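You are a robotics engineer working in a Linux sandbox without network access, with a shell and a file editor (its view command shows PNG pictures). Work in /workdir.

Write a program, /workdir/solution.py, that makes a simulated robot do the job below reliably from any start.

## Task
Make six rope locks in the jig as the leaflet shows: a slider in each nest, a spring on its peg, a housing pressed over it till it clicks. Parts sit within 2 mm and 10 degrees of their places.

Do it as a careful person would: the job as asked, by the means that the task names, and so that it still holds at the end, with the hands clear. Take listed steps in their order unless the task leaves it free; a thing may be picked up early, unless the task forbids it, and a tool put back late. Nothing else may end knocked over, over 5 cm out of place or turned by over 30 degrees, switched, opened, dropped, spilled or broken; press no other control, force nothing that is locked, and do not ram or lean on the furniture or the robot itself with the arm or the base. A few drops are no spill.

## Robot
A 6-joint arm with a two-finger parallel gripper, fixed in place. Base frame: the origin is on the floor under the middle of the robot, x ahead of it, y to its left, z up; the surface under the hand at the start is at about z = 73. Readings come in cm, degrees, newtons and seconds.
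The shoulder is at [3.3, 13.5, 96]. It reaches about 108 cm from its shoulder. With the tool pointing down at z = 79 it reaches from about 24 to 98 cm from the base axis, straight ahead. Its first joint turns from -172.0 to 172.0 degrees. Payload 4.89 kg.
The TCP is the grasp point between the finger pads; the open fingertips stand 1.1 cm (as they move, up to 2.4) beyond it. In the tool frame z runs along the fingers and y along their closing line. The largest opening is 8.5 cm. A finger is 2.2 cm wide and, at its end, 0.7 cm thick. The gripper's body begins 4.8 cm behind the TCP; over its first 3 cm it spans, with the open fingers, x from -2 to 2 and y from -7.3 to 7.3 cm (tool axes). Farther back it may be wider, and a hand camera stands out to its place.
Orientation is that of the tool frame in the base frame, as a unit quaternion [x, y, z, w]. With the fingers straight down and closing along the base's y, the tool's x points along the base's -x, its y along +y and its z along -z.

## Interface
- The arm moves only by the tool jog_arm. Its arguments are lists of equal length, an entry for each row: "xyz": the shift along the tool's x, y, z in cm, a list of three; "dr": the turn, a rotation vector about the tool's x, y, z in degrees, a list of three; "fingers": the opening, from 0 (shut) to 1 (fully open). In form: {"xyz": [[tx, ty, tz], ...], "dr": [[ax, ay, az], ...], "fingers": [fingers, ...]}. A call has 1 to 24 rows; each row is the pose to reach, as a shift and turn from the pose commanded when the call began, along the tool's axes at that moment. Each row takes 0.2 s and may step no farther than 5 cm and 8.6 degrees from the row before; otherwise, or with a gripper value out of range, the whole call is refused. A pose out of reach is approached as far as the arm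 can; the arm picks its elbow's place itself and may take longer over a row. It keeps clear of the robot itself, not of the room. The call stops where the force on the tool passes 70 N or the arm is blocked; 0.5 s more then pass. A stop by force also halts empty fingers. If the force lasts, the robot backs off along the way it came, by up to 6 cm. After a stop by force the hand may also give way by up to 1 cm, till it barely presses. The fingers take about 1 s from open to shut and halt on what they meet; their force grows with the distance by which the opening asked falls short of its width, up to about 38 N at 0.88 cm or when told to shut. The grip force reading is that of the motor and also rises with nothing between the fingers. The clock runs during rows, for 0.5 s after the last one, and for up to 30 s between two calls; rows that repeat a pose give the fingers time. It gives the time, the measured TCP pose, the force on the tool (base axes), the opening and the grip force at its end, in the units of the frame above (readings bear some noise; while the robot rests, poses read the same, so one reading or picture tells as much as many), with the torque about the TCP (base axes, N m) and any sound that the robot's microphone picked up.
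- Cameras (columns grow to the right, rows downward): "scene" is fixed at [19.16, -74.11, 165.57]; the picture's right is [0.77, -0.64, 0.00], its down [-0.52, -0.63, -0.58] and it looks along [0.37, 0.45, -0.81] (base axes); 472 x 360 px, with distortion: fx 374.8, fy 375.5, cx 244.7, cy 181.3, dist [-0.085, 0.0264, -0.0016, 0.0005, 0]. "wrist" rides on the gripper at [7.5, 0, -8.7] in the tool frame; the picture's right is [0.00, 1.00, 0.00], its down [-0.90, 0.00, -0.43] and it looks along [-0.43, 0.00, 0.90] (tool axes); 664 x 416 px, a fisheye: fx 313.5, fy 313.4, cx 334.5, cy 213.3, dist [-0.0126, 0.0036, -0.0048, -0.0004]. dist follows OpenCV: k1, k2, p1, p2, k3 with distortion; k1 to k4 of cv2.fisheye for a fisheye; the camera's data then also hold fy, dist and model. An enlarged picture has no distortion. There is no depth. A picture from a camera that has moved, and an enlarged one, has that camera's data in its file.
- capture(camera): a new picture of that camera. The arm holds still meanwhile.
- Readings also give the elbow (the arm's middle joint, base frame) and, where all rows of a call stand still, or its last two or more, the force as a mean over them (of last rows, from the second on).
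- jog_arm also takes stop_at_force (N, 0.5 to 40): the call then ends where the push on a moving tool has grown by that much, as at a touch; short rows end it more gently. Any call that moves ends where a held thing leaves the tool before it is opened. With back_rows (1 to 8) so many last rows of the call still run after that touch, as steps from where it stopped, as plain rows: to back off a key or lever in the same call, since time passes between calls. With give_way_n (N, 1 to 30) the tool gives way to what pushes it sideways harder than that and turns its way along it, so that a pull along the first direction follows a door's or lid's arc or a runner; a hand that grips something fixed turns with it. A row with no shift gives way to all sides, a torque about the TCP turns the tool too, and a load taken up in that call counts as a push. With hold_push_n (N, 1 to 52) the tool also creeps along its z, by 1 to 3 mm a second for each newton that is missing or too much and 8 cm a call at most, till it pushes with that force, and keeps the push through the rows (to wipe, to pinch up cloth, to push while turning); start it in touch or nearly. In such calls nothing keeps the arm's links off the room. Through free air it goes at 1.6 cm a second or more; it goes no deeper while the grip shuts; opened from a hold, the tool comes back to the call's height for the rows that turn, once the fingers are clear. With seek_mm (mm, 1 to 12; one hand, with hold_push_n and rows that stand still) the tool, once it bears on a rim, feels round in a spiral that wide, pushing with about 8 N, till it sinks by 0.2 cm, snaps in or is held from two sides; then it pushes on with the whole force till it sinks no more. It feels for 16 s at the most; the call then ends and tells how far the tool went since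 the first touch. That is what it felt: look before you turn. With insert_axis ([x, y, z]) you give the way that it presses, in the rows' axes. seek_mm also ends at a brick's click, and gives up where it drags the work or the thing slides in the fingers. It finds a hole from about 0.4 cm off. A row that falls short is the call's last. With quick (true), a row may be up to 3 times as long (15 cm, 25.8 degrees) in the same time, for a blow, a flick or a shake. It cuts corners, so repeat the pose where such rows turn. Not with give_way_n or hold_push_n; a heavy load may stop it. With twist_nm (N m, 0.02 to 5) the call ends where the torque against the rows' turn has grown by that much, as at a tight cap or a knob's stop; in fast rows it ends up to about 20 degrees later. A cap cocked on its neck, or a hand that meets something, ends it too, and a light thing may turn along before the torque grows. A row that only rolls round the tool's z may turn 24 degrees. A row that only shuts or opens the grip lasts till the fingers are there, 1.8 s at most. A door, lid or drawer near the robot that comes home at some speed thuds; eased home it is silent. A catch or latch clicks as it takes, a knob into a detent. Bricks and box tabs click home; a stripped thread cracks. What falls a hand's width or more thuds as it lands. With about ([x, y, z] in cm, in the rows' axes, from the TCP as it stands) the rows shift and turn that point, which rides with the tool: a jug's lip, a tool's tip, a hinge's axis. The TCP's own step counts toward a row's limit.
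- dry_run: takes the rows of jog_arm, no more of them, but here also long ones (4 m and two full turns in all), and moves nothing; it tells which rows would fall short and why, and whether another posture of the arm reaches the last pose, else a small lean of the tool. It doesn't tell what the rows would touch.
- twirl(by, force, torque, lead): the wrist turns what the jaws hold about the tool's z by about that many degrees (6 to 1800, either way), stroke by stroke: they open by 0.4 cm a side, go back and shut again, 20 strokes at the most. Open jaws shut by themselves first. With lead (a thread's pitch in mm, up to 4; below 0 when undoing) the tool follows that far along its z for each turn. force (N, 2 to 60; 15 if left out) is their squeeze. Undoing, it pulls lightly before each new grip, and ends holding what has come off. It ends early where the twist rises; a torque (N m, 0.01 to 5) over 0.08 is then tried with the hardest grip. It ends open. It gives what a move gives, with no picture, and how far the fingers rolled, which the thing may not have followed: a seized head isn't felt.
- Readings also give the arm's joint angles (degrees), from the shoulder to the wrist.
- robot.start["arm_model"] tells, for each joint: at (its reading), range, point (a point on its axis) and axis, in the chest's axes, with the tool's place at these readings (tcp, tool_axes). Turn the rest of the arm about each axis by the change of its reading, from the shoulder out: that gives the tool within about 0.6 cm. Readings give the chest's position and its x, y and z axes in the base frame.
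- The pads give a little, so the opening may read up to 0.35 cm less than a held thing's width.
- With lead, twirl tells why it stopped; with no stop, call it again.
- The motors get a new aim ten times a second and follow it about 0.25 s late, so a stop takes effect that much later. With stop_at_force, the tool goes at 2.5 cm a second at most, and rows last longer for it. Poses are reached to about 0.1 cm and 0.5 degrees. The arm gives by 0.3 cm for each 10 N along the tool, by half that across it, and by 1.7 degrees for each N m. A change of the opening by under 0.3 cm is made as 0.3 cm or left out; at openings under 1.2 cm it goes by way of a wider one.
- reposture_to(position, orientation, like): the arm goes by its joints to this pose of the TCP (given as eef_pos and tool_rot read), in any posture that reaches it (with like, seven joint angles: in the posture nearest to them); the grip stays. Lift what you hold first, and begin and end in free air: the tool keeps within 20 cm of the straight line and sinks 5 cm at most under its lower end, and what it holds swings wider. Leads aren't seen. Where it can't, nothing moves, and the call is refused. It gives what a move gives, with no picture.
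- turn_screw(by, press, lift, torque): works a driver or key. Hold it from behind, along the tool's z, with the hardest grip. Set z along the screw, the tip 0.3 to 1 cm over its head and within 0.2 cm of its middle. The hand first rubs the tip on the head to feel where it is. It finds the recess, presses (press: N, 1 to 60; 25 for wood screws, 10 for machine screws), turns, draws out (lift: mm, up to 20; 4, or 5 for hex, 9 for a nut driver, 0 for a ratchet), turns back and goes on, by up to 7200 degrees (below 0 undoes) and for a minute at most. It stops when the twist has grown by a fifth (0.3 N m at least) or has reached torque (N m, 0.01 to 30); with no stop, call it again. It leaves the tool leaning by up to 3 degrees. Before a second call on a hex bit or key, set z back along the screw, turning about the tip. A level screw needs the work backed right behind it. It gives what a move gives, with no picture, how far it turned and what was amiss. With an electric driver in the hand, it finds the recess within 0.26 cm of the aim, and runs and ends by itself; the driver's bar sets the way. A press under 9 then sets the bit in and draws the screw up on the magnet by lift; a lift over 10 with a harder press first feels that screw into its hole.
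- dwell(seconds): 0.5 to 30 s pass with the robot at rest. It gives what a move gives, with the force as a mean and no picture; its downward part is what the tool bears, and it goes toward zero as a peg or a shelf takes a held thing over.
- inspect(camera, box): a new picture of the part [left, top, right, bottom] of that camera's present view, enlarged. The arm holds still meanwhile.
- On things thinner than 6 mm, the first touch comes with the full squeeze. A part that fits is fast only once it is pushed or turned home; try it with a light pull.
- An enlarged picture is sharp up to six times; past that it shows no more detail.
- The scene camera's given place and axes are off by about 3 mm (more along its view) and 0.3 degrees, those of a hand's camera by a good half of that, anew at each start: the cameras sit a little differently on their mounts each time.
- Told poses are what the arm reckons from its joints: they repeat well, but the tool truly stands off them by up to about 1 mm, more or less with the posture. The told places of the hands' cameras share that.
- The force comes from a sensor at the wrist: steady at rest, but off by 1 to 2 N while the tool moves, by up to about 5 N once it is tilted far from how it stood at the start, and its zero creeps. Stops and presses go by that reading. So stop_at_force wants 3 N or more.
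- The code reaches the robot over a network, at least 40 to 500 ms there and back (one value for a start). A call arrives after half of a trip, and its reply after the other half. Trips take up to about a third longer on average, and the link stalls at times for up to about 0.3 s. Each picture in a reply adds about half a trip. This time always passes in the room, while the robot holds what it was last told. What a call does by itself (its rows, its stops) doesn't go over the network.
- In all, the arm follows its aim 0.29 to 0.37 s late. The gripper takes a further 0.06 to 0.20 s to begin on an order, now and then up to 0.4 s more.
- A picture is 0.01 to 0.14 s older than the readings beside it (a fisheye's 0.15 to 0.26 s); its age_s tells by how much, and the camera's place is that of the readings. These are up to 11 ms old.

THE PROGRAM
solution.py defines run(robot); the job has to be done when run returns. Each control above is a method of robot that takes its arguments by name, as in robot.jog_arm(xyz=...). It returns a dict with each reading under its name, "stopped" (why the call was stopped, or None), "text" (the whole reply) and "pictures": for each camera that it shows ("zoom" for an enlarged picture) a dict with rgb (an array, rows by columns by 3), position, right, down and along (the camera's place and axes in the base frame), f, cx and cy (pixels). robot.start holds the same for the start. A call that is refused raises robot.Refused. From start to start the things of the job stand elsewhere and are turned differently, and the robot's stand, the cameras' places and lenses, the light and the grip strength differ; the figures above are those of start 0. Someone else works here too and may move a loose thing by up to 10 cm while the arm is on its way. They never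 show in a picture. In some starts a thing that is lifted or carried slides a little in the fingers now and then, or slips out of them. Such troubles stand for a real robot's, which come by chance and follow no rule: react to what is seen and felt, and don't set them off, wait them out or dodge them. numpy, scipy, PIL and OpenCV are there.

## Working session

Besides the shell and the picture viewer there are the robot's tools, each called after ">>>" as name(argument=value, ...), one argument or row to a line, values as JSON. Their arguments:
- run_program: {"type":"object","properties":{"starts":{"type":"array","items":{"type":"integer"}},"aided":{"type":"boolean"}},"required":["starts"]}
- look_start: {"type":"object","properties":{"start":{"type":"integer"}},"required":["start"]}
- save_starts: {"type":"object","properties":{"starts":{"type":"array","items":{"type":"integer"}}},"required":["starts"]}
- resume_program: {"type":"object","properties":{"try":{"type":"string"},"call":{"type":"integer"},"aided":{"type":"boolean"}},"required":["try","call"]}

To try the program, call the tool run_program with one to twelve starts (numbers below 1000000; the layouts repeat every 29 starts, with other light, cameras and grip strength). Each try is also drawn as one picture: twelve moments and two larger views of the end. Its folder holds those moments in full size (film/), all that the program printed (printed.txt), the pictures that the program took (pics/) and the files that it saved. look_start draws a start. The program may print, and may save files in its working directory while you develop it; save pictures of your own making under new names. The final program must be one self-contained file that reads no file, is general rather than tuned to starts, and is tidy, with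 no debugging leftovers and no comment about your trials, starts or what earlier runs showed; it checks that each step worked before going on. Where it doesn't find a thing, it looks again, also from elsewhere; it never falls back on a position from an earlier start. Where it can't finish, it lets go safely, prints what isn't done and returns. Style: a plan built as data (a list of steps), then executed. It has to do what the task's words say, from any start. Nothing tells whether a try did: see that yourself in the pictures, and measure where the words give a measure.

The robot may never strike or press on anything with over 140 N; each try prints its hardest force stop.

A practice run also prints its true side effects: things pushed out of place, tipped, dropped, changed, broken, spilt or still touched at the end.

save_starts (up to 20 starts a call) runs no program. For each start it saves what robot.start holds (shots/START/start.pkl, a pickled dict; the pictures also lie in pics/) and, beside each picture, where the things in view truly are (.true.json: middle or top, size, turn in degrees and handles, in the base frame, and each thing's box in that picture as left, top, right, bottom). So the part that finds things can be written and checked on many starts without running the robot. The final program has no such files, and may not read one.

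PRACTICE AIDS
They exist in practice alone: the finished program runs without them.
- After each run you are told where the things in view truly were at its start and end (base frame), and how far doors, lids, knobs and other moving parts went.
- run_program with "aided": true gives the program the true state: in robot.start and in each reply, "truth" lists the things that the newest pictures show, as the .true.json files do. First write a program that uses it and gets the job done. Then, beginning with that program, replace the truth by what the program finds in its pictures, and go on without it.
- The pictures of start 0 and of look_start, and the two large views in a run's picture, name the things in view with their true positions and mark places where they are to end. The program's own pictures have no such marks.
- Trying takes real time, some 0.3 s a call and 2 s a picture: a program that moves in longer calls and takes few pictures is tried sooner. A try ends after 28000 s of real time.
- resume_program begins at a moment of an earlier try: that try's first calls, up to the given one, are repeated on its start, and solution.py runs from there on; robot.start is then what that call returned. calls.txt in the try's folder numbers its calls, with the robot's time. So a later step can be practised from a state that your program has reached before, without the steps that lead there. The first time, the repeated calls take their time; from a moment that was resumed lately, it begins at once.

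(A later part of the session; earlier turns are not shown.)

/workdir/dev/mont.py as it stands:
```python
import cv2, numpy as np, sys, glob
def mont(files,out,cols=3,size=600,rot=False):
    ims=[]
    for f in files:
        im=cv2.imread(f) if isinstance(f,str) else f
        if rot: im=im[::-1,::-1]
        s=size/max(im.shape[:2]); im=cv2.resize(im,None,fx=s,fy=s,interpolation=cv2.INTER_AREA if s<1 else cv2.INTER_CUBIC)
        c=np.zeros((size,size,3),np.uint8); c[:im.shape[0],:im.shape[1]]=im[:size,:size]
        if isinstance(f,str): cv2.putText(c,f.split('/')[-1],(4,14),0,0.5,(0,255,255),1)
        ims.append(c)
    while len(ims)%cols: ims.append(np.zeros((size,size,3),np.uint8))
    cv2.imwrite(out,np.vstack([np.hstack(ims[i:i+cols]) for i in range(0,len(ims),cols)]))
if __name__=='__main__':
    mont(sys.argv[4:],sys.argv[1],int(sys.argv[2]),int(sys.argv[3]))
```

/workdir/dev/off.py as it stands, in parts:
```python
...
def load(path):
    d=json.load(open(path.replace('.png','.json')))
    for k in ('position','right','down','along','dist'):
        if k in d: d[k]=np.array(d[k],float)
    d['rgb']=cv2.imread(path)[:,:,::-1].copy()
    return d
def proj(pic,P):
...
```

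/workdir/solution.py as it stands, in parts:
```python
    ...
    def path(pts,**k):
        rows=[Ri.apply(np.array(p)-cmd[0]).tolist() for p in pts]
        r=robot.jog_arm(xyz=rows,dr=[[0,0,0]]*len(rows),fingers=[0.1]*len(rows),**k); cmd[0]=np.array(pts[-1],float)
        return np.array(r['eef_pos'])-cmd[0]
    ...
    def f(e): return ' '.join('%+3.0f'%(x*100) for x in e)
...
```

View /tmp/a.png

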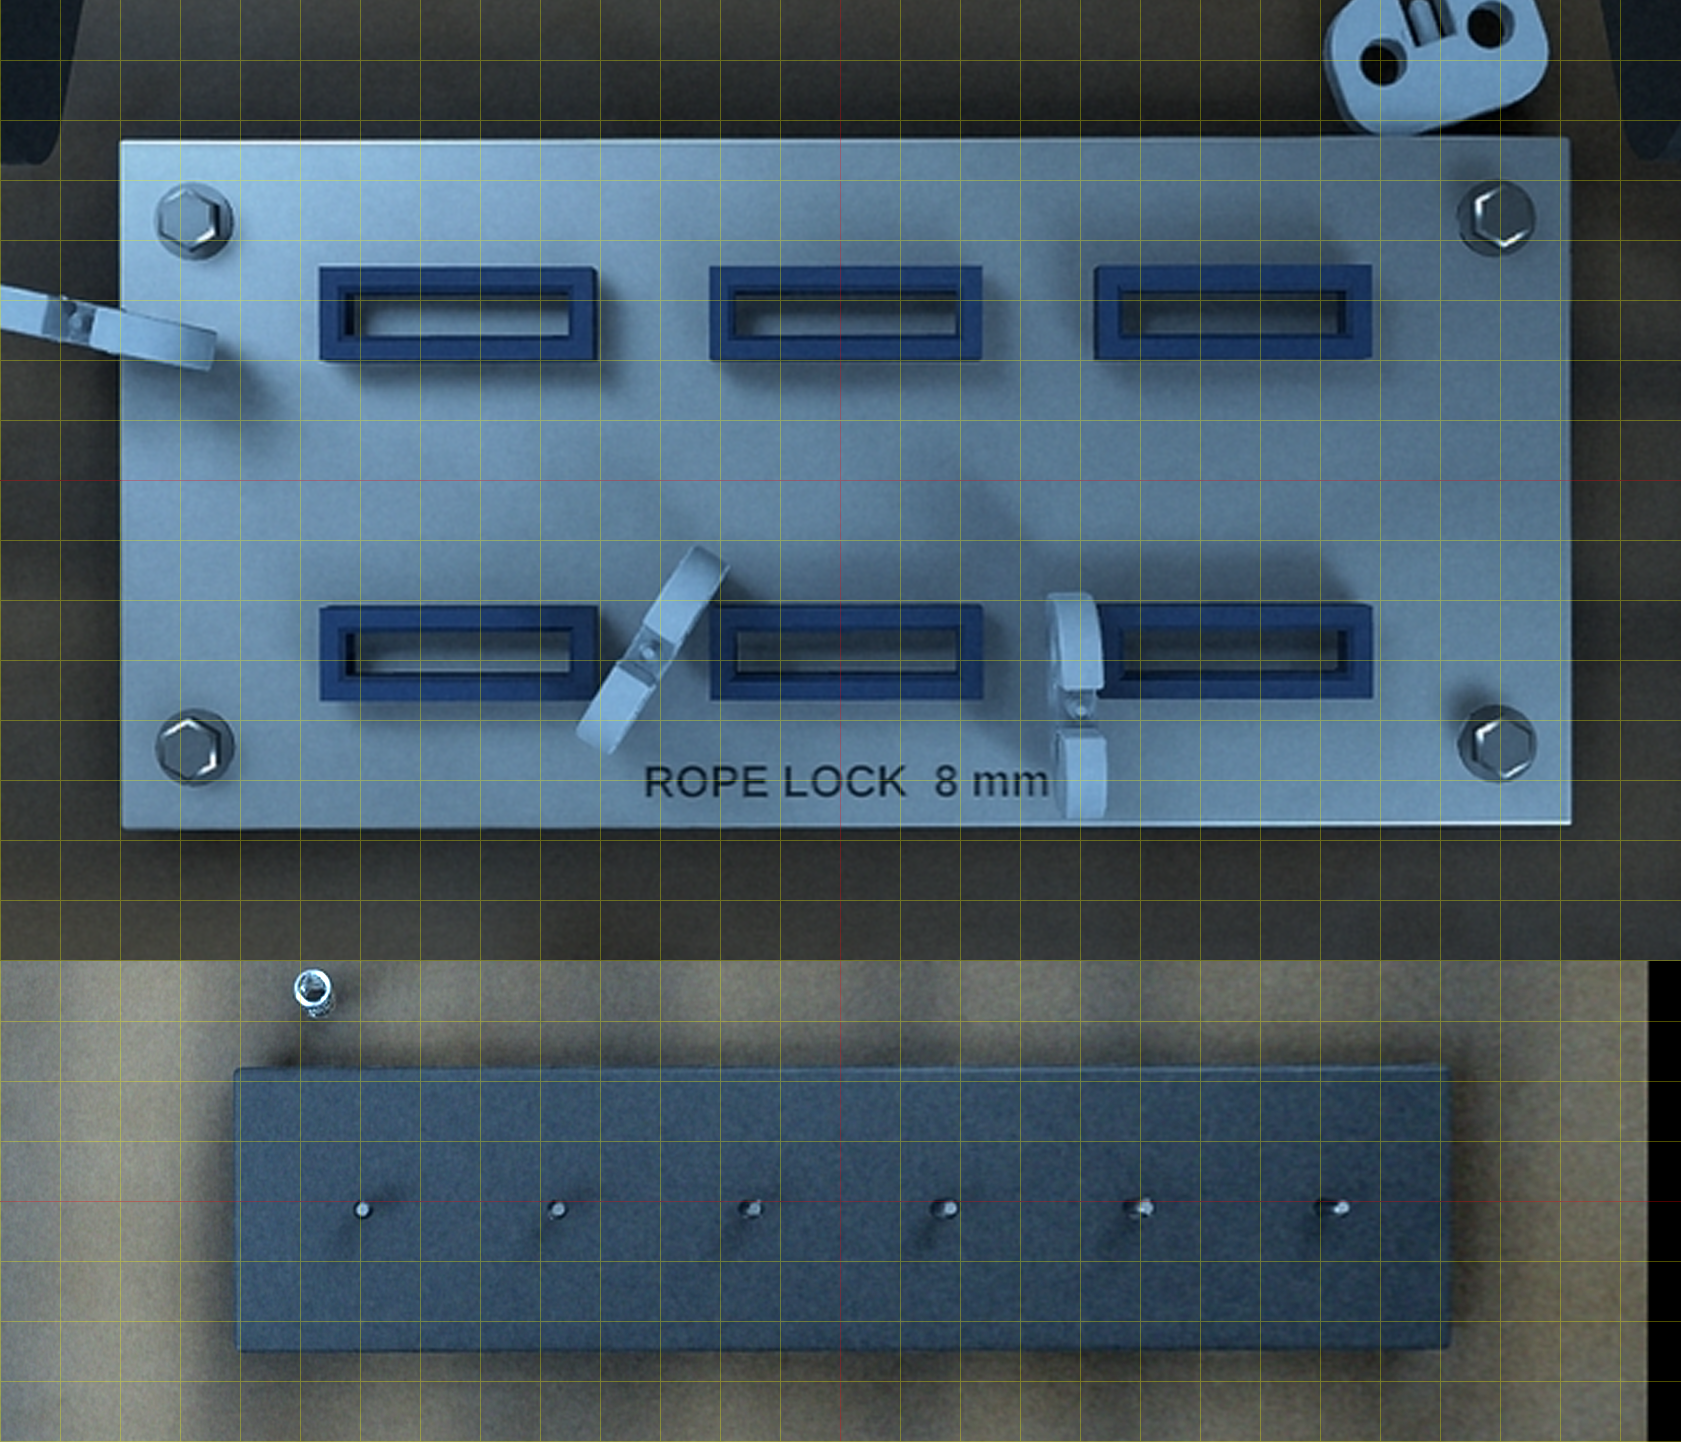

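```bash
mkdir -p /workdir/src && cd /workdir/src && cat > 00_head.py <<'E'
"""Assemble six rope locks in the jig: sliders first, then springs, then housings.

Things are found by fitting outline models to pictures of the hand's camera. A part that
lies flat, leans or stands far off is first set down upright on a free spot of the table.
Lengths are in cm, angles in degrees, poses are 4 x 4 matrices in the base frame.
A part's own frame has x along its length, y up as it sits in the jig, z through its faces.
"""
import itertools
from dataclasses import dataclass, field

import cv2
import numpy as np
from scipy import ndimage
from scipy.spatial.transform import Rotation

TABLE_GUESS = 73.0
UP = np.array([0.0, 0.0, 1.0])


class Setback(Exception):
    """An action did not work out; the step may be tried again."""


# ---------------------------------------------------------------- poses

def unit(v):
    v = np.asarray(v, float)
    return v / np.maximum(np.linalg.norm(v, axis=-1, keepdims=True), 1e-12)


def frame(axes=np.eye(3), origin=(0, 0, 0)):
    pose = np.eye(4)
    pose[:3, :3], pose[:3, 3] = axes, origin
    return pose


def shift(x=0.0, y=0.0, z=0.0):
    return frame(origin=(x, y, z))


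def turn(axis, degrees):
    axis = np.eye(3)["xyz".index(axis)] if isinstance(axis, str) else unit(axis)
    return frame(cv2.Rodrigues(axis * np.radians(degrees))[0])


def inverse(pose):
    return frame(pose[:3, :3].T, -pose[:3, :3].T @ pose[:3, 3])


def place(pose, points):
    return np.asarray(points, float) @ pose[:3, :3].T + pose[:3, 3]


def nudged(pose, step):
    """The pose shifted by step[:3] and turned by the rotation vector step[3:] about its origin."""
    return frame(cv2.Rodrigues(np.asarray(step[3:], float))[0] @ pose[:3, :3], pose[:3, 3] + step[:3])


def raised(pose, height):
    return shift(z=height) @ pose


def angle_between(a, b):
    return np.degrees(np.arccos(np.clip(unit(a) @ unit(b), -1, 1)))


def heading(v):
    return np.degrees(np.arctan2(v[1], v[0]))


def level(degrees):
    return np.array([np.cos(np.radians(degrees)), np.sin(np.radians(degrees)), 0.0])


def wrapped(degrees):
    return (degrees + 180) % 360 - 180


def gap(a, b):
    """Distance and angle between two poses."""
    cosine = (np.trace(a[:3, :3].T @ b[:3, :3]) - 1) / 2
    return np.linalg.norm(a[:3, 3] - b[:3, 3]), np.degrees(np.arccos(np.clip(cosine, -1, 1)))


def blend(a, b, share):
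    rotvec = Rotation.from_matrix(b[:3, :3] @ a[:3, :3].T).as_rotvec()
    return nudged(a, share * np.r_[b[:3, 3] - a[:3, 3], rotvec])


def apart(a, b):
    """Horizontal distance between two poses."""
    return np.linalg.norm(a[:2, 3] - b[:2, 3])


STANDING = turn("x", 90)

E
cat > 10_shapes.py <<'E'

# ---------------------------------------------------------------- shapes

def arc(centre, radii, start, stop, power=2.0):
    angles = np.radians(np.linspace(start, stop, 40))
    c, s = np.cos(angles), np.sin(angles)
    return centre + np.c_[np.sign(c) * abs(c) ** (2 / power), np.sign(s) * abs(s) ** (2 / power)] * radii


def mirrored(right_half):
    return np.vstack([right_half, right_half[::-1] * [-1, 1]])


def rectangle(x, y, length, width):
    return np.array([[1, -1], [1, 1], [-1, 1], [-1, -1]]) * [length / 2, width / 2] + [x, y]


def circle(x, y, radius):
    return arc([x, y], radius, 0, 351)


class Slab:
    """An outline with holes, all counter-clockwise, drawn out along z from low to high."""
    CELL = 0.02

    def __init__(self, outline, low, high, holes=(), rounding=0.0, spacing=0.1):
        self.outline, self.holes = outline, holes
        self.low, self.high, self.rounding, self.spacing = low, high, rounding, spacing
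        rims = [self._sample(loop) for loop in [outline] + [hole[::-1] for hole in holes]]
        self.rim, self.normal = (np.vstack([rim[k] for rim in rims]) for k in (0, 1))
        starts = np.cumsum([0] + [len(rim[0]) for rim in rims])
        self.following = np.concatenate([np.roll(np.arange(a, b), -1) for a, b in zip(starts, starts[1:])])
        self.in_hole = np.arange(len(self.rim)) >= starts[1]
        self.corner = outline.min(0) - 0.1
        self.solid = np.zeros(np.ceil((outline.max(0) + 0.1 - self.corner) / self.CELL).astype(int)[::-1], np.uint8)
        for loop, value in [(outline, 1)] + [(hole, 0) for hole in holes]:
            cv2.fillPoly(self.solid, [np.round((loop - self.corner) / self.CELL).astype(np.int32)], value)
        self.solid = cv2.erode(self.solid, np.ones((5, 5), np.uint8))

    def _sample(self, loop):
        closed = np.vstack([loop, loop[:1]])
        run = np.r_[0, np.cumsum(np.linalg.norm(np.diff(closed, axis=0), axis=1))]
        count = int(run[-1] / self.spacing)
        stations = (np.arange(count) + 0.5) * run[-1] / count

        def at(s):
            return np.c_[np.interp(s % run[-1], run, closed[:, 0]), np.interp(s % run[-1], run, closed[:, 1])]
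        tangent = unit(at(stations + 0.03) - at(stations - 0.03))
        return at(stations), np.c_[tangent[:, 1], -tangent[:, 0]]

    def _hidden(self, points, eye):
        rays = unit(eye - points)
        to_face = (np.where(rays[:, 2] > 0, self.high, self.low) - points[:, 2]) / (rays[:, 2] + 1e-9)
        depth = np.clip(to_face, 0, 3.0)[:, None, None] * np.linspace(0.12, 1, 8)[:, None]
        cells = ((points[:, None, :2] + depth * rays[:, None, :2] - self.corner) / self.CELL).astype(int)
        cells = np.clip(cells, 0, np.array(self.solid.shape[::-1]) - 1)
        return self.solid[cells[..., 1], cells[..., 0]].any(1)

    def edges(self, eye):
        """Silhouette points seen from the eye and, for each, the direction away from the material."""
        r, count = self.rounding, len(self.rim)
        core = np.c_[self.rim - r * self.normal, np.zeros(count)]
        normal = np.c_[self.normal, np.zeros(count)]
        tangent = np.c_[-normal[:, 1], normal[:, 0], np.zeros(count)]
        wall_seen = np.sum(normal * (eye - core), 1) > 0
        points, tangents, away = [], [], []
        for side, z in ((1, self.high - r), (-1, self.low + r)):
            chosen = wall_seen != (side * (eye[2] - z) > 0)
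            points.append(core[chosen] + z * UP)
            tangents.append(tangent[chosen])
            away.append(normal[chosen] + side * UP)
        turning = np.flatnonzero(wall_seen != wall_seen[self.following])
        smooth = np.sum(normal[turning] * normal[self.following[turning]], 1) > 0.9
        turning = turning[smooth & ~self.in_hole[turning]]
        for z in np.arange(self.low + r + 0.05, self.high - r, self.spacing):
            points.append(core[turning] + z * UP)
            tangents.append(np.tile(UP, (len(turning), 1)))
            away.append(normal[turning])
        points, tangents, away = np.vstack(points), np.vstack(tangents), np.vstack(away)
        across = unit(np.cross(tangents, eye - points))
        across *= np.sign(np.sum(across * away, 1))[:, None]
        points = points + r * across
        length = np.linalg.norm(np.cross(tangents, unit(eye - points)), axis=1)
        shown = ~self._hidden(points, eye) & (length > 0.4)
        return points[shown], across[shown]

    def corners(self):
        return np.vstack([np.c_[self.outline, np.full(len(self.outline), z)] for z in (self.low, self.high)])


class Shape:
    """A thing made of slabs: those in `seen` are fitted to pictures, all of them are obstacles."""

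    def __init__(self, name, seen, unseen=()):
        self.name, self.seen, self.slabs = name, list(seen), list(seen) + list(unseen)
        self.hull = np.vstack([slab.corners() for slab in self.slabs])
        self.half = self.hull.max(0)

    def edges(self, eye):
        found = [slab.edges(eye) for slab in self.seen]
        return np.vstack([f[0] for f in found]), np.vstack([f[1] for f in found])


class Coil:
    """The spring, seen as a cylinder about its y axis."""
    name, radius, length = "spring", 0.31, 2.1

    def __init__(self):
        ring = circle(0, 0, self.radius)[::2]
        self.hull = np.vstack([np.c_[ring[:, 0], np.full(len(ring), y), ring[:, 1]]
                               for y in (-self.length / 2, self.length / 2)])
        self.half = self.hull.max(0)
        self.slab = Slab(circle(0, 0, self.radius), -self.length / 2, self.length / 2, spacing=0.06)

    def edges(self, eye):
        points, away = self.slab.edges(place(STANDING, eye))
        return points @ STANDING[:3, :3], away @ STANDING[:3, :3]


def frames_on_board(spots, outer, inner, low, high):
    return [Slab(rectangle(x, y, *outer), low, high, [rectangle(x, y, *inner)], spacing=0.15) for x, y in spots]


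def rack(name, outer, inner):
    spots = itertools.product((-3.09, 3.09), (-5.56, 0, 5.56))
    board = Slab(rectangle(0, 0, 13.2, 16.4), 0, 1.2, spacing=0.3)
    return Shape(name, [board] + frames_on_board(spots, outer, inner, 1.2, 1.8))


SLOT_FLOOR = 0.11
SLIDER = Shape("slider", [Slab(
    mirrored(np.vstack([arc([0.90, -0.41], 0.88, -90, 0), arc([0.60, 0.11], 1.18, 0, 90),
                        [[0.35, 1.29], [0.35, SLOT_FLOOR]]])),
    -0.325, 0.325, [circle(x, 0.045, 0.385) for x in (-0.94, 0.94)], rounding=0.05)])
HOUSING = Shape("housing", [Slab(
    mirrored(np.vstack([np.maximum(arc([0, -0.04], [2.08, 1.455], -90, 0, 2.72), -1.415),
                        arc([0, -0.04], [2.08, 1.455], 0, 90, 2.72)])),
    -0.55, 0.55, [circle(x, -0.39, 0.385) for x in (-0.94, 0.94)]
    + [rectangle(x, -0.32, 0.17, 0.78) for x in (-0.295, 0.295)], rounding=0.07)])
SPRING = Coil()

PLATE, NEST_TOP = 1.0, 1.8
NESTS = [(x, y) for y in (2.765, -2.765) for x in (6.3, 0.0, -6.3)]
BOLTS = list(itertools.product((-10.9, 10.9), (-4.4, 4.4)))
JIG = Shape("jig", [Slab(rectangle(x, y, 4.44, 1.52), PLATE, NEST_TOP) for x, y in NESTS],
            [Slab(rectangle(0, 0, 24.3, 11.5), 0, PLATE, spacing=0.3)]
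            + [Slab(circle(x, y, 0.66), PLATE, PLATE + 0.6) for x, y in BOLTS])
RACKS = [rack("housing rack", (4.95, 1.88), (4.3, 1.25)), rack("slider rack", (4.34, 1.38), (3.7, 0.75))]
PEG_BAR = Shape("peg bar", [Slab(rectangle(0, 0, 4.7, 20.2), 0, 1.0, spacing=0.3)],
                [Slab(circle(0, y, 0.16), 1.0, 1.7) for y in np.arange(-2.5, 3) * 3.22])

E
cat > 20_vision.py <<'E'

# ---------------------------------------------------------------- pictures

def camera_pose(picture):
    axes = np.column_stack([picture[k] for k in ("right", "down", "along")])
    u, _, vt = np.linalg.svd(axes)
    return frame(u @ vt, picture["position"])


def sample(image, pixels):
    pixels = np.ascontiguousarray(pixels, np.float32)
    values = cv2.remap(image, pixels.reshape(len(pixels), -1, 2), None, cv2.INTER_LINEAR,
                       borderMode=cv2.BORDER_REPLICATE)
    return values.reshape(pixels.shape[:-1] + image.shape[2:])


class View:
    """An enlarged picture with its camera; `free` is False where the hand hides the room."""

    def __init__(self, picture, correction=np.eye(4), tool=np.eye(4), blinds=()):
        self.told, self.tool = camera_pose(picture), tool
        self.pose = self.told @ correction
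        self.focal, self.centre = picture["f"], np.array([picture["cx"], picture["cy"]])
        self.image = cv2.GaussianBlur(picture["rgb"].astype(np.float32), (0, 0), 0.8)
        self.free = np.ones(self.image.shape[:2], np.uint8)
        self.free[:3], self.free[-3:], self.free[:, :3], self.free[:, -3:] = 0, 0, 0, 0
        for corners in blinds:
            self.paint(self.free, corners, 0)

    @property
    def eye(self):
        return self.pose[:3, 3]

    def project(self, points):
        local = (np.asarray(points) - self.eye) @ self.pose[:3, :3]
        return self.centre + self.focal * local[..., :2] / np.maximum(local[..., 2:], 0.5)

    def cast(self, pixels, height):
        """The points at that height which the pixels show."""
        pixels = np.asarray(pixels, float)
        rays = np.concatenate([(pixels - self.centre) / self.focal, np.ones_like(pixels[..., :1])], -1)
        rays = rays @ self.pose[:3, :3].T
        return self.eye + rays * (height - self.eye[2]) / np.minimum(rays[..., 2:], -0.1)

    def scale(self, point):
        """Pixels for each cm at that point."""
        return self.focal / max((point - self.eye) @ self.pose[:3, 2], 1.0)

    def paint(self, mask, points, value, grow=0):
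        hull = cv2.convexHull(np.round(np.clip(self.project(points), -9999, 9999)).astype(np.int32))
        cv2.fillConvexPoly(mask, hull, value)
        if grow >= 1:
            cv2.polylines(mask, [hull], True, value, int(2 * grow))

    def shows(self, points):
        pixels = np.clip(np.round(self.project(points)).astype(int), 0, np.array(self.free.shape[::-1]) - 1)
        return self.free[pixels[..., 1], pixels[..., 0]] > 0

    def outline(self, shape, pose):
        """The shape's silhouette points in the base frame, with their outward directions."""
        points, away = shape.edges(place(inverse(pose), self.eye))
        return place(pose, points), away @ pose[:3, :3].T


# ---------------------------------------------------------------- coarse search

class EdgeMap:
    """How strongly a view shows edges of each direction, on a grid in a level plane."""
    DIRECTIONS = 8

    def __init__(self, view, height, cell, reach=45.0):
        self.view, self.height, self.cell = view, height, cell
        rows, columns = view.free.shape
        footprint = view.cast([[0, 0], [columns, 0], [0, rows], [columns, rows]], height)[:, :2]
        middle = view.cast([columns / 2, rows / 2], height)
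        self.corner = np.maximum(footprint.min(0), middle[:2] - reach)
        size = np.ceil((np.minimum(footprint.max(0), middle[:2] + reach) - self.corner) / cell).astype(int)
        x, y = np.meshgrid(*(self.corner[k] + (np.arange(2 * size[k]) - 0.5) * cell / 2 for k in (0, 1)))
        points = np.dstack([x, y, np.full_like(x, height)])
        blur = max(0.3, 0.2 * cell * view.scale(middle))
        colour = np.log(sample(cv2.GaussianBlur(view.image, (0, 0), blur), view.project(points)) + 20)
        shown = cv2.erode(view.shows(points).astype(np.uint8), np.ones((3, 3), np.uint8)) > 0
        gx, gy = (cv2.Sobel(colour, cv2.CV_32F, *d, scale=1 / 8) for d in ((1, 0), (0, 1)))
        xx, yy, xy = (gx * gx).mean(2), (gy * gy).mean(2), (gx * gy).mean(2)
        power = np.sqrt((xx - yy) ** 2 + 4 * xy ** 2) + 1e-12
        floor = np.median(np.sqrt(power[shown])) if shown.any() else 0.0
        strength = np.clip((np.sqrt(power) - 2 * floor) / max(0.03, 4 * floor), 0, 1) * shown
        self.maps = np.empty((self.DIRECTIONS, size[1], size[0]), np.float32)
        for k in range(self.DIRECTIONS):
            double = 2 * np.pi * k / self.DIRECTIONS
            agree = ((xx - yy) * np.cos(double) + 2 * xy * np.sin(double)) / power
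            response = np.where(shown, strength * np.clip(2.5 * agree - 1.2, 0, 1), 0.25).astype(np.float32)
            response = cv2.dilate(response, np.ones((3, 3), np.uint8))
            self.maps[k] = cv2.resize(response, tuple(size), interpolation=cv2.INTER_AREA)
        self.maps -= 0.6 * self.maps.min(0)

    def _flat(self, points):
        eye = self.view.eye
        return (eye + (points - eye) * (self.height - eye[2]) / (points[..., 2:] - eye[2]))[..., :2]

    def match(self, shape, pose, span, most=90):
        """The best score of the shape within a level shift of `span`, and its pose there."""
        points, away = self.view.outline(shape, pose)
        stride = len(points) // most + 1
        points, away = points[::stride], away[::stride]
        flat = self._flat(points)
        tangent = self._flat(points + 0.01 * np.cross(away, unit(self.view.eye - points))) - flat
        kinds = np.round(np.arctan2(tangent[:, 0], -tangent[:, 1]) / np.pi * self.DIRECTIONS).astype(int)
        cells = np.round((flat - self.corner) / self.cell).astype(int)
        reach = int(np.ceil(span / self.cell))
        low, high = cells.min(0) - reach, cells.max(0) + reach + 1
        window = self._window(low, high)
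        patches = np.lib.stride_tricks.sliding_window_view(window, (2 * reach + 1,) * 2, axis=(1, 2))
        cells -= low + reach
        scores = patches[kinds % self.DIRECTIONS, cells[:, 1], cells[:, 0]].mean(0)
        row, column = np.unravel_index(scores.argmax(), scores.shape)
        stretch = self.cell * (self.view.eye[2] - pose[2, 3]) / (self.view.eye[2] - self.height)
        return scores[row, column], shift((column - reach) * stretch, (row - reach) * stretch) @ pose

    def _window(self, low, high):
        size = np.array(self.maps.shape[:0:-1])
        if (low >= 0).all() and (high <= size).all():
            return self.maps[:, low[1]:high[1], low[0]:high[0]]
        window = np.full((self.DIRECTIONS, *(high - low)[::-1]), 0.1, np.float32)
        a, b = np.maximum(low, 0), np.minimum(high, size)
        if (b > a).all():
            window[:, a[1] - low[1]:b[1] - low[1], a[0] - low[0]:b[0] - low[0]] = self.maps[:, a[1]:b[1], a[0]:b[0]]
        return window


# ---------------------------------------------------------------- fine fit

@dataclass
class Contacts:
    """Silhouette points of a model beside the edges that a picture shows near them."""
    points: np.ndarray
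    normals: np.ndarray
    targets: np.ndarray
    weights: np.ndarray
    share: float


def find_edges(view, shape, pose, reach):
    """Look across the shape's silhouette, up to `reach` cm each way, for an edge in the picture."""
    points, away = view.outline(shape, pose)
    shown = view.shows(points + reach * away) & view.shows(points - reach * away)
    share = shown.mean() if len(shown) else 0.0
    if shown.sum() < 6:
        return Contacts(np.zeros((0, 3)), np.zeros((0, 2)), np.zeros((0, 2)), np.zeros(0), share)
    points, away = points[shown], away[shown]
    pixels = view.project(points)
    tangents = unit(view.project(points + 0.01 * np.cross(away, unit(view.eye - points))) - pixels)
    normals = np.c_[tangents[:, 1], -tangents[:, 0]]
    normals *= np.sign(np.sum(normals * (view.project(points + 0.01 * away) - pixels), 1))[:, None]
    scale = view.scale(pose[:3, 3])
    half = int(max(2.5, reach * scale)) + 2
    steps, sideways = np.arange(-half, half + 1), np.array([-1, 0, 1]) * max(1.0, 0.025 * scale)
    strips = sample(view.image, pixels[:, None, None] + steps[:, None, None] * normals[:, None, None]
                    + sideways[:, None] * tangents[:, None, None])
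    profile = strips.mean(2)
    slope = np.sqrt(((profile[:, 2:] - profile[:, :-2]) ** 2).mean(2)) / 2
    slant = np.sqrt(((strips[:, 1:-1, 2] - strips[:, 1:-1, 0]) ** 2).mean(2)) / (2 * sideways[2])
    contrast = np.maximum(slope - 1.5 * slant, 0) / (profile[:, 1:-1].mean(2) + 20)
    peaks = (slope[:, 1:-1] >= slope[:, :-2]) & (slope[:, 1:-1] > slope[:, 2:])
    merit = peaks * np.sqrt(contrast[:, 1:-1]) * (1 - 0.5 * (steps[2:-2] / half) ** 2)
    rows, best = np.arange(len(points)), merit.argmax(1) + 1
    before, peak, after = (slope[rows, best + k] for k in (-1, 0, 1))
    offsets = steps[best + 1] + np.clip(0.5 * (before - after) / np.minimum(before - 2 * peak + after, -1e-6), -1, 1)
    weights = np.clip((contrast[rows, best] - 0.004) / 0.014, 0, 1) * (merit.max(1) > 0)
    return Contacts(points, normals, pixels + offsets[:, None] * normals, weights, share)


def residuals(view, contacts, origin):
    """Edge offsets in cm and their derivatives by a shift and a turn about the origin."""
    local = (contacts.points - view.eye) @ view.pose[:3, :3]
    offsets = np.sum((contacts.targets - view.project(contacts.points)) * contacts.normals, 1)
    along = -np.sum(contacts.normals * local[:, :2], 1) / local[:, 2]
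    by_shift = np.c_[contacts.normals, along] @ view.pose[:3, :3].T
    return offsets * local[:, 2] / view.focal, np.c_[by_shift, np.cross(contacts.points - origin, by_shift)]


def trust(contacts, offsets, width):
    return contacts.weights / (1 + (offsets / width) ** 2) ** 2


def slack(sideways, height, lean, yaw):
    """How far a fit may stray from its first guess, as a weight matrix."""
    return np.diag(1 / np.r_[sideways, sideways, height, np.radians([lean, lean, yaw])] ** 2)


@dataclass
class Fit:
    pose: np.ndarray
    score: float
    share: float


def fit(views, shape, guess, prior, reaches=(0.2, 0.12, 0.06, 0.04)):
    """Refine a pose by the edges in the views; the score is the part of the silhouette that they bear out."""
    step, noise = np.zeros(6), 0.04
    for reach in reaches:
        pose = nudged(guess, step)
        found = [(view, find_edges(view, shape, pose, reach)) for view in views]
        parts = [residuals(view, contacts, pose[:3, 3]) + (contacts.weights,) for view, contacts in found]
        offsets, slopes, weights = (np.concatenate([p[k] for p in parts]) for k in range(3))
        change = np.zeros(6)
        for width in (reach, 0.6 * reach, 0.4 * reach):
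            weight = weights / (1 + ((offsets - slopes @ change) / width) ** 2) ** 2 / noise ** 2
            change = np.linalg.solve(slopes.T * weight @ slopes + prior, slopes.T * weight @ offsets - prior @ step)
        step += change
    borne = weights / (1 + ((offsets - slopes @ change) / 0.035) ** 4)
    return Fit(nudged(guess, step), borne.mean() if len(borne) else 0.0, np.mean([c.share for _, c in found]))


def calibrate(views, jig):
    """Fit the jig's pose and the camera's true seat on the hand to views from several sides."""
    correction, step = np.eye(4), np.zeros(12)
    prior = np.diag(1 / np.r_[5, 5, 5, 0.002, 0.002, 0.2, 0.25, 0.25, 0.25, 0.004, 0.004, 0.004] ** 2)
    for reach in (0.4, 0.3, 0.2, 0.12, 0.08, 0.06):
        pose = nudged(jig, step[:6])
        normal, right = prior.copy(), -prior @ step
        for view in views:
            view.pose = view.told @ correction
            contacts = find_edges(view, JIG, pose, reach)
            offsets, by_jig = residuals(view, contacts, pose[:3, 3])
            by_eye = -residuals(view, contacts, view.eye)[1]
            slopes = np.c_[by_jig, by_eye[:, :3] @ view.pose[:3, :3], by_eye[:, 3:] @ view.pose[:3, :3]]
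            weight = trust(contacts, offsets, reach) / 0.15 ** 2
            normal += slopes.T * weight @ slopes
            right += slopes.T * weight @ offsets
        step += np.linalg.solve(normal, right)
        correction = nudged(np.eye(4), step[6:])
    return nudged(jig, step[:6]), correction

E
cat > 30_arm.py <<'E'

# ---------------------------------------------------------------- the arm

FULL_OPENING = 8.53


def tip_length(opening):
    """How far the fingertips stand beyond the TCP; the fingers swing on links."""
    return 2.46 - 5.7 + np.sqrt(5.7 ** 2 - (opening / 2 - 0.6) ** 2)


def finger_boxes(opening):
    """The fingers as boxes (low corner, high corner) in the tool frame."""
    tip, inner = tip_length(opening), opening / 2
    right = [((-1.1, inner, tip - 3.8), (1.1, inner + 0.8, tip)),
             ((-1.1, inner + 0.5, tip - 3.8), (1.1, inner + 1.5, tip - 1.6)),
             ((-2.0, inner + 0.5, tip - 6.2), (2.0, inner + 3.2, tip - 3.7)),
             ((-2.0, 0.9, -8.0), (2.0, min(7.3, inner + 5.4), tip - 4.9))]
    return right + [((lo[0], -hi[1], lo[2]), (hi[0], -lo[1], hi[2])) for lo, hi in right]


BODY_BOXES = [((-3.8, -3.8, -17.0), (3.8, 3.8, -7.8)), ((-6.2, -2.2, -15.0), (-3.8, 2.2, -9.0))]


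def box_points(low, high, spacing):
    axes = [np.linspace(a, b, int(np.ceil((b - a) / spacing)) + 1) for a, b in zip(low, high)]
    points = np.stack(np.meshgrid(*axes), -1).reshape(-1, 3)
    return points[(np.isclose(points, low) | np.isclose(points, high)).any(1)]


class Kinematics:
    """Reach and posture of the arm, from the joint axes that the robot reports.

    A posture is (first joint, reach of the wrist, TCP height, wrist pitch, wrist swing, tool roll).
    """
    ROLL_LIMIT = 170.0

    def __init__(self, start):
        model = start["arm_model"]
        point, axis = np.array(model["point"]) + start["chest position"], np.array(model["axis"])
        tcp = np.array(model["tcp"]) + start["chest position"]
        side = axis[1]

        def in_plane(v):
            return np.linalg.norm(v - (v @ side) * side)
        self.base = np.r_[point[0][:2], point[1][2]]
        self.offset = (point[5] - self.base) @ side
        self.span = in_plane(point[3] - point[1]) + in_plane(point[4] - point[3])
        self.hand = abs((tcp - point[5]) @ axis[6])
        self.link = abs((tcp - point[5]) @ axis[5])

    def posture(self, pose):
        x, z = pose[:3, 0], pose[:3, 2]
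        centre = pose[:3, 3] - self.hand * z - self.base
        first = heading(centre) - np.degrees(np.arcsin(min(1.0, self.offset / np.linalg.norm(centre[:2]))))
        out, side = level(first), level(first + 90)
        link = unit(np.cross(z, side))
        return np.array([first, (centre - self.link * link) @ out, pose[2, 3],
                         np.degrees(np.arctan2(link[2], link @ out)), np.degrees(np.arcsin(np.clip(z @ side, -1, 1))),
                         np.degrees(np.arctan2(np.cross(-link, x) @ z, -link @ x))])

    def pose(self, posture):
        first, reach, height, pitch, swing, roll = posture
        axes = (turn("z", first) @ turn("y", -pitch) @ turn("x", swing) @ turn("y", 180))[:3, :3]
        origin = self.base + reach * level(first) + self.offset * level(first + 90) + axes @ [-self.link, 0, self.hand]
        return frame(axes @ turn("z", roll)[:3, :3], np.r_[origin[:2], height])

    def wrist(self, pose):
        """The middles of the three wrist housings."""
        z = pose[:3, 2]
        side = level(self.posture(pose)[0] + 90)
        centre = pose[:3, 3] - self.hand * z
        knuckle = centre - self.link * unit(np.cross(z, side))
        return np.array([centre, knuckle, knuckle - self.offset * side])

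    def spare(self, pose):
        """How much farther the arm could stretch; negative where it cannot take the pose."""
        _, reach, _, _, swing, roll = self.posture(pose)
        if abs(roll) > self.ROLL_LIMIT or abs(swing) > 70 or reach < 16:
            return -1.0
        return self.span - 0.25 - np.hypot(reach, self.wrist(pose)[1][2] - self.base[2])

    def sweep(self, start, goal):
        """Poses along a way from start to goal that the joints can follow."""
        a, b = self.posture(start), self.posture(goal)
        count = int(max(gap(start, goal)[0] / 3, abs(b - a)[[0, 3, 4, 5]].max() / 6)) + 1
        return [self.pose(a + (b - a) * k / count) for k in range(1, count)] + [goal]


class Arm:
    """Moves the tool to poses in the base frame and takes pictures with the hand's camera."""

    def __init__(self, robot):
        self.robot, self.kinematics = robot, Kinematics(robot.start)
        self.heard = ""
        self._read(robot.start)
        self.aim, self.opening = self.pose, FULL_OPENING
        self.lens = robot.start["pictures"]["wrist"]
        self.mount = inverse(self.pose) @ camera_pose(self.lens)
        self.correction = np.eye(4)

    def _read(self, reply):
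        self.reply = reply
        self.pose = frame(Rotation.from_quat(reply["tool_rot"]).as_matrix(), reply["eef_pos"])
        self.width, self.force = reply["grip_width"], np.array(reply["contact_force"])
        self.heard += reply["text"].lower()

    def _send(self, poses, openings, **options):
        """Run the rows; the reason why they were cut short, or None."""
        steps = [inverse(self.aim) @ pose for pose in poses]
        self._read(self.robot.jog_arm(
            xyz=[step[:3, 3].tolist() for step in steps],
            dr=[Rotation.from_matrix(step[:3, :3]).as_rotvec(degrees=True).tolist() for step in steps],
            fingers=[float(np.clip(opening / FULL_OPENING, 0, 1)) for opening in openings], **options))
        self.opening = openings[-1]
        distance, angle = gap(poses[-1], self.pose)
        if self.reply["stopped"]:
            self.aim = self.pose
        elif np.linalg.norm(self.force) > 4:
            self.aim = poses[-1]
        else:
            self.aim = blend(poses[-1], self.pose, 0.25 if distance < 0.2 and angle < 0.8 else 1.0)
        return self.reply["stopped"]

    def follow(self, poses, opening=None, pace=4.0, **options):
        """Go through the poses at `pace` cm a row at most, then rest; tells why it stopped short."""
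        rows, last = [], self.aim
        for pose in poses:
            distance, angle = gap(last, pose)
            count = int(max(distance / pace, angle / 7.5)) + 1
            rows += [blend(last, pose, k / count) for k in range(1, count + 1)]
            last = pose
        rows.append(last)
        opening = self.opening if opening is None else opening
        for chunk in np.array_split(np.array(rows), (len(rows) + 21) // 22):
            stopped = self._send(list(chunk), [opening] * len(chunk), **options)
            if stopped:
                return stopped
        return None

    def grip(self, opening):
        self._send([self.aim], [opening])

    def look(self, point, half, blinds=()):
        """A picture of what lies within `half` cm of the point."""
        camera, lens = self.pose @ self.mount, self.lens
        local = place(inverse(camera), point)
        angle = np.arctan2(np.linalg.norm(local[:2]), local[2])
        bent = angle * (1 + sum(k * angle ** (2 * n + 2) for n, k in enumerate(lens["dist"])))
        middle = np.array([lens["cx"], lens["cy"]]) + lens["f"] * bent * unit(local[:2])
        radius = lens["f"] * np.arctan2(half, np.linalg.norm(local))
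        size = lens["rgb"].shape[1::-1]
        box = np.r_[np.clip(middle - radius, 0, np.array(size) - 20), np.clip(middle + radius, 20, size)]
        picture = self.robot.inspect(camera="wrist", box=[int(v) for v in box])["pictures"]["zoom"]
        tool = camera_pose(picture) @ inverse(self.mount)
        fingers = [place(tool, box_points(np.array(low) - 0.03, np.array(high) + 0.03, 99))
                   for low, high in finger_boxes(self.width)]
        return View(picture, self.correction, tool, fingers + list(blinds))

E
cd /workdir; cat > dev/build.sh <<'E'
#!/bin/bash
cd /workdir; cat src/*.py > dev/sol.py
E
chmod +x dev/build.sh; dev/build.sh; cat > /tmp/t1.py <<'E'
import sys,time,pickle; sys.path.insert(0,'/workdir/dev')
from sol import *
import off
from mont import mont
st=pickle.load(open('/workdir/shots/0/start.pkl','rb'))
K=Kinematics(st); print(K.__dict__)
T=frame(Rotation.from_quat(st['tool_rot']).as_matrix(),st['eef_pos']); print(K.posture(T),st['joint angles']); print(abs(K.pose(K.posture(T))-T).max())
for q,p,j in (([-0.396,0.852,0.145,0.311],[45.02,-44.98,99.97],[-75.1,22.5,0.0,86.0,82.6,58.2,-132.5]),([0.94,-0.341,-0.002,0.001],[45.02,-44.99,100.0],[-62.0,15.1,0.0,94.0,109.0,90.3,158.0])):
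    T=frame(Rotation.from_quat(q).as_matrix(),p); print(K.posture(T).round(1),j,abs(K.pose(K.posture(T))-T).max())
for s in range(0,20,3):
    st=pickle.load(open(f'/workdir/shots/{s}/start.pkl','rb')); T=frame(Rotation.from_quat(st['tool_rot']).as_matrix(),st['eef_pos']); M=inverse(T)@camera_pose(st['pictures']['wrist']); print(M[:3,3].round(2),M[:3,2].round(4), np.round(list(Kinematics(st).__dict__.values())[1:],2))
def draw(v,shape,pose,im,col=(0,255,0)):
    P,A=v.outline(shape,pose)
    for p in v.project(P): cv2.circle(im,(int(p[0]*16),int(p[1]*16)),14,col,-1,cv2.LINE_AA,4)
ims=[]
R='/workdir/runs/003_start0/pics/%03d_zoom.png'
for n,shape,pose in ((17,HOUSING,shift(47.1,-13.6,73.55)@turn('z',251)),(27,HOUSING,shift(47.1,-13.6,73.55)@turn('z',251)),(47,HOUSING,shift(47.1,-13.6,73.55)@turn('z',251)),(57,SLIDER,shift(65.4,-39.1,73.33)@turn('z',-71)),(76,SLIDER,shift(67.9,-48.6,74.29)@turn('z',-104)@STANDING),(85,SLIDER,shift(67.9,-48.6,74.29)@turn('z',-104)@STANDING)):
    v=View(off.load(R%n)); t0=time.time(); f=fit([v],shape,pose,slack(1,1,10,10),(0.3,0.2,0.12,0.06,0.04,0.04)); print(n,f.pose[:3,3].round(2),round(f.score,2),gap(f.pose,pose),time.time()-t0)
    im=cv2.imread(R%n); draw(v,shape,f.pose,im); ims.append(im)
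mont(ims,'/tmp/a.png',3,640)
p=off.load('/workdir/runs/002_start0/pics/005_wrist.png'); im=cv2.resize(p['rgb'][:,:,::-1],None,fx=2,fy=2); im=np.clip(im*1.8,0,255).astype(np.uint8)
T=frame(Rotation.from_quat([0.002,1,0,0.001]).as_matrix(),[60.04,-28.0,85.04])
for lo,hi in finger_boxes(8.53)[:4]:
    cv2.polylines(im,[cv2.convexHull((2*off.proj(p,place(T,box_points(lo,hi,0.5)))).astype(np.int32))],True,(0,255,0),1)
cv2.imwrite('/tmp/b.png',im[440:,660:])
E
python3 /tmp/t1.py
```

```text
{'base': array([ 5.99,  0.  , 96.02]), 'offset': np.float64(13.404206), 'span': np.float64(81.70036292167956), 'hand': np.float64(24.211771999999993), 'link': np.float64(10.003353)}
[11.0710995 38.8192213 99.08       0.         0.        11.0710995] [11.1, 3.6, 0.0, 109.1, 112.7, 90.0, 11.1]
1.4210854715202004e-14
[ -75.1   53.4  100.   -25.8   31.8 -132.5] [-75.1, 22.5, 0.0, 86.0, 82.6, 58.2, -132.5] 7.105427357601002e-15
[-6.200e+01  4.810e+01  1.000e+02 -1.000e-01 -2.000e-01  1.579e+02] [-62.0, 15.1, 0.0, 94.0, 109.0, 90.3, 158.0] 7.105427357601002e-15
[ 7.5  -0.12 -8.69] [-4.316e-01 -5.000e-04  9.021e-01] [13.4  81.7  24.21 10.  ]
[ 7.52 -0.12 -8.67] [-4.306e-01  2.000e-04  9.026e-01] [13.4  81.7  24.2   9.99]
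[ 7.54 -0.14 -8.68] [-4.308e-01  1.000e-04  9.024e-01] [13.4 81.7 24.2 10. ]
[ 7.51 -0.13 -8.67] [-4.301e-01 -6.000e-04  9.028e-01] [13.4  81.69 24.21 10.  ]
[ 7.52 -0.11 -8.68] [-4.305e-01  7.000e-04  9.026e-01] [13.39 81.7  24.21 10.  ]
[ 7.5  -0.12 -8.67] [-0.4315  0.0014  0.9021] [13.4  81.69 24.21 10.  ]
[ 7.51 -0.1  -8.68] [-4.302e-01  5.000e-04  9.027e-01] [13.39 81.7  24.21 10.  ]
17 [ 47.19 -13.68  73.48] 0.95 (np.float64(0.13758390974619228), np.float64(0.37313403900398745)) 0.019205093383789062
27 [ 47.12 -13.65  73.51] 0.99 (np.float64(0.07200988760118054), np.float64(0.5410501580532984)) 0.014282464981079102
47 [ 47.29 -13.48  73.45] 0.95 (np.float64(0.2502238537743071), np.float64(0.5014253803506689)) 0.015786409378051758
57 [ 65.46 -39.19  73.33] 0.97 (np.float64(0.10946676263774253), np.float64(0.3392084382142769)) 0.014944791793823242
76 [ 67.93 -48.78  74.36] 0.97 (np.float64(0.19288262127019884), np.float64(1.9371035669636822)) 0.011835575103759766
85 [ 67.77 -48.73  74.31] 0.74 (np.float64(0.182304817239326), np.float64(2.628312806625533)) 0.01727890968322754
```

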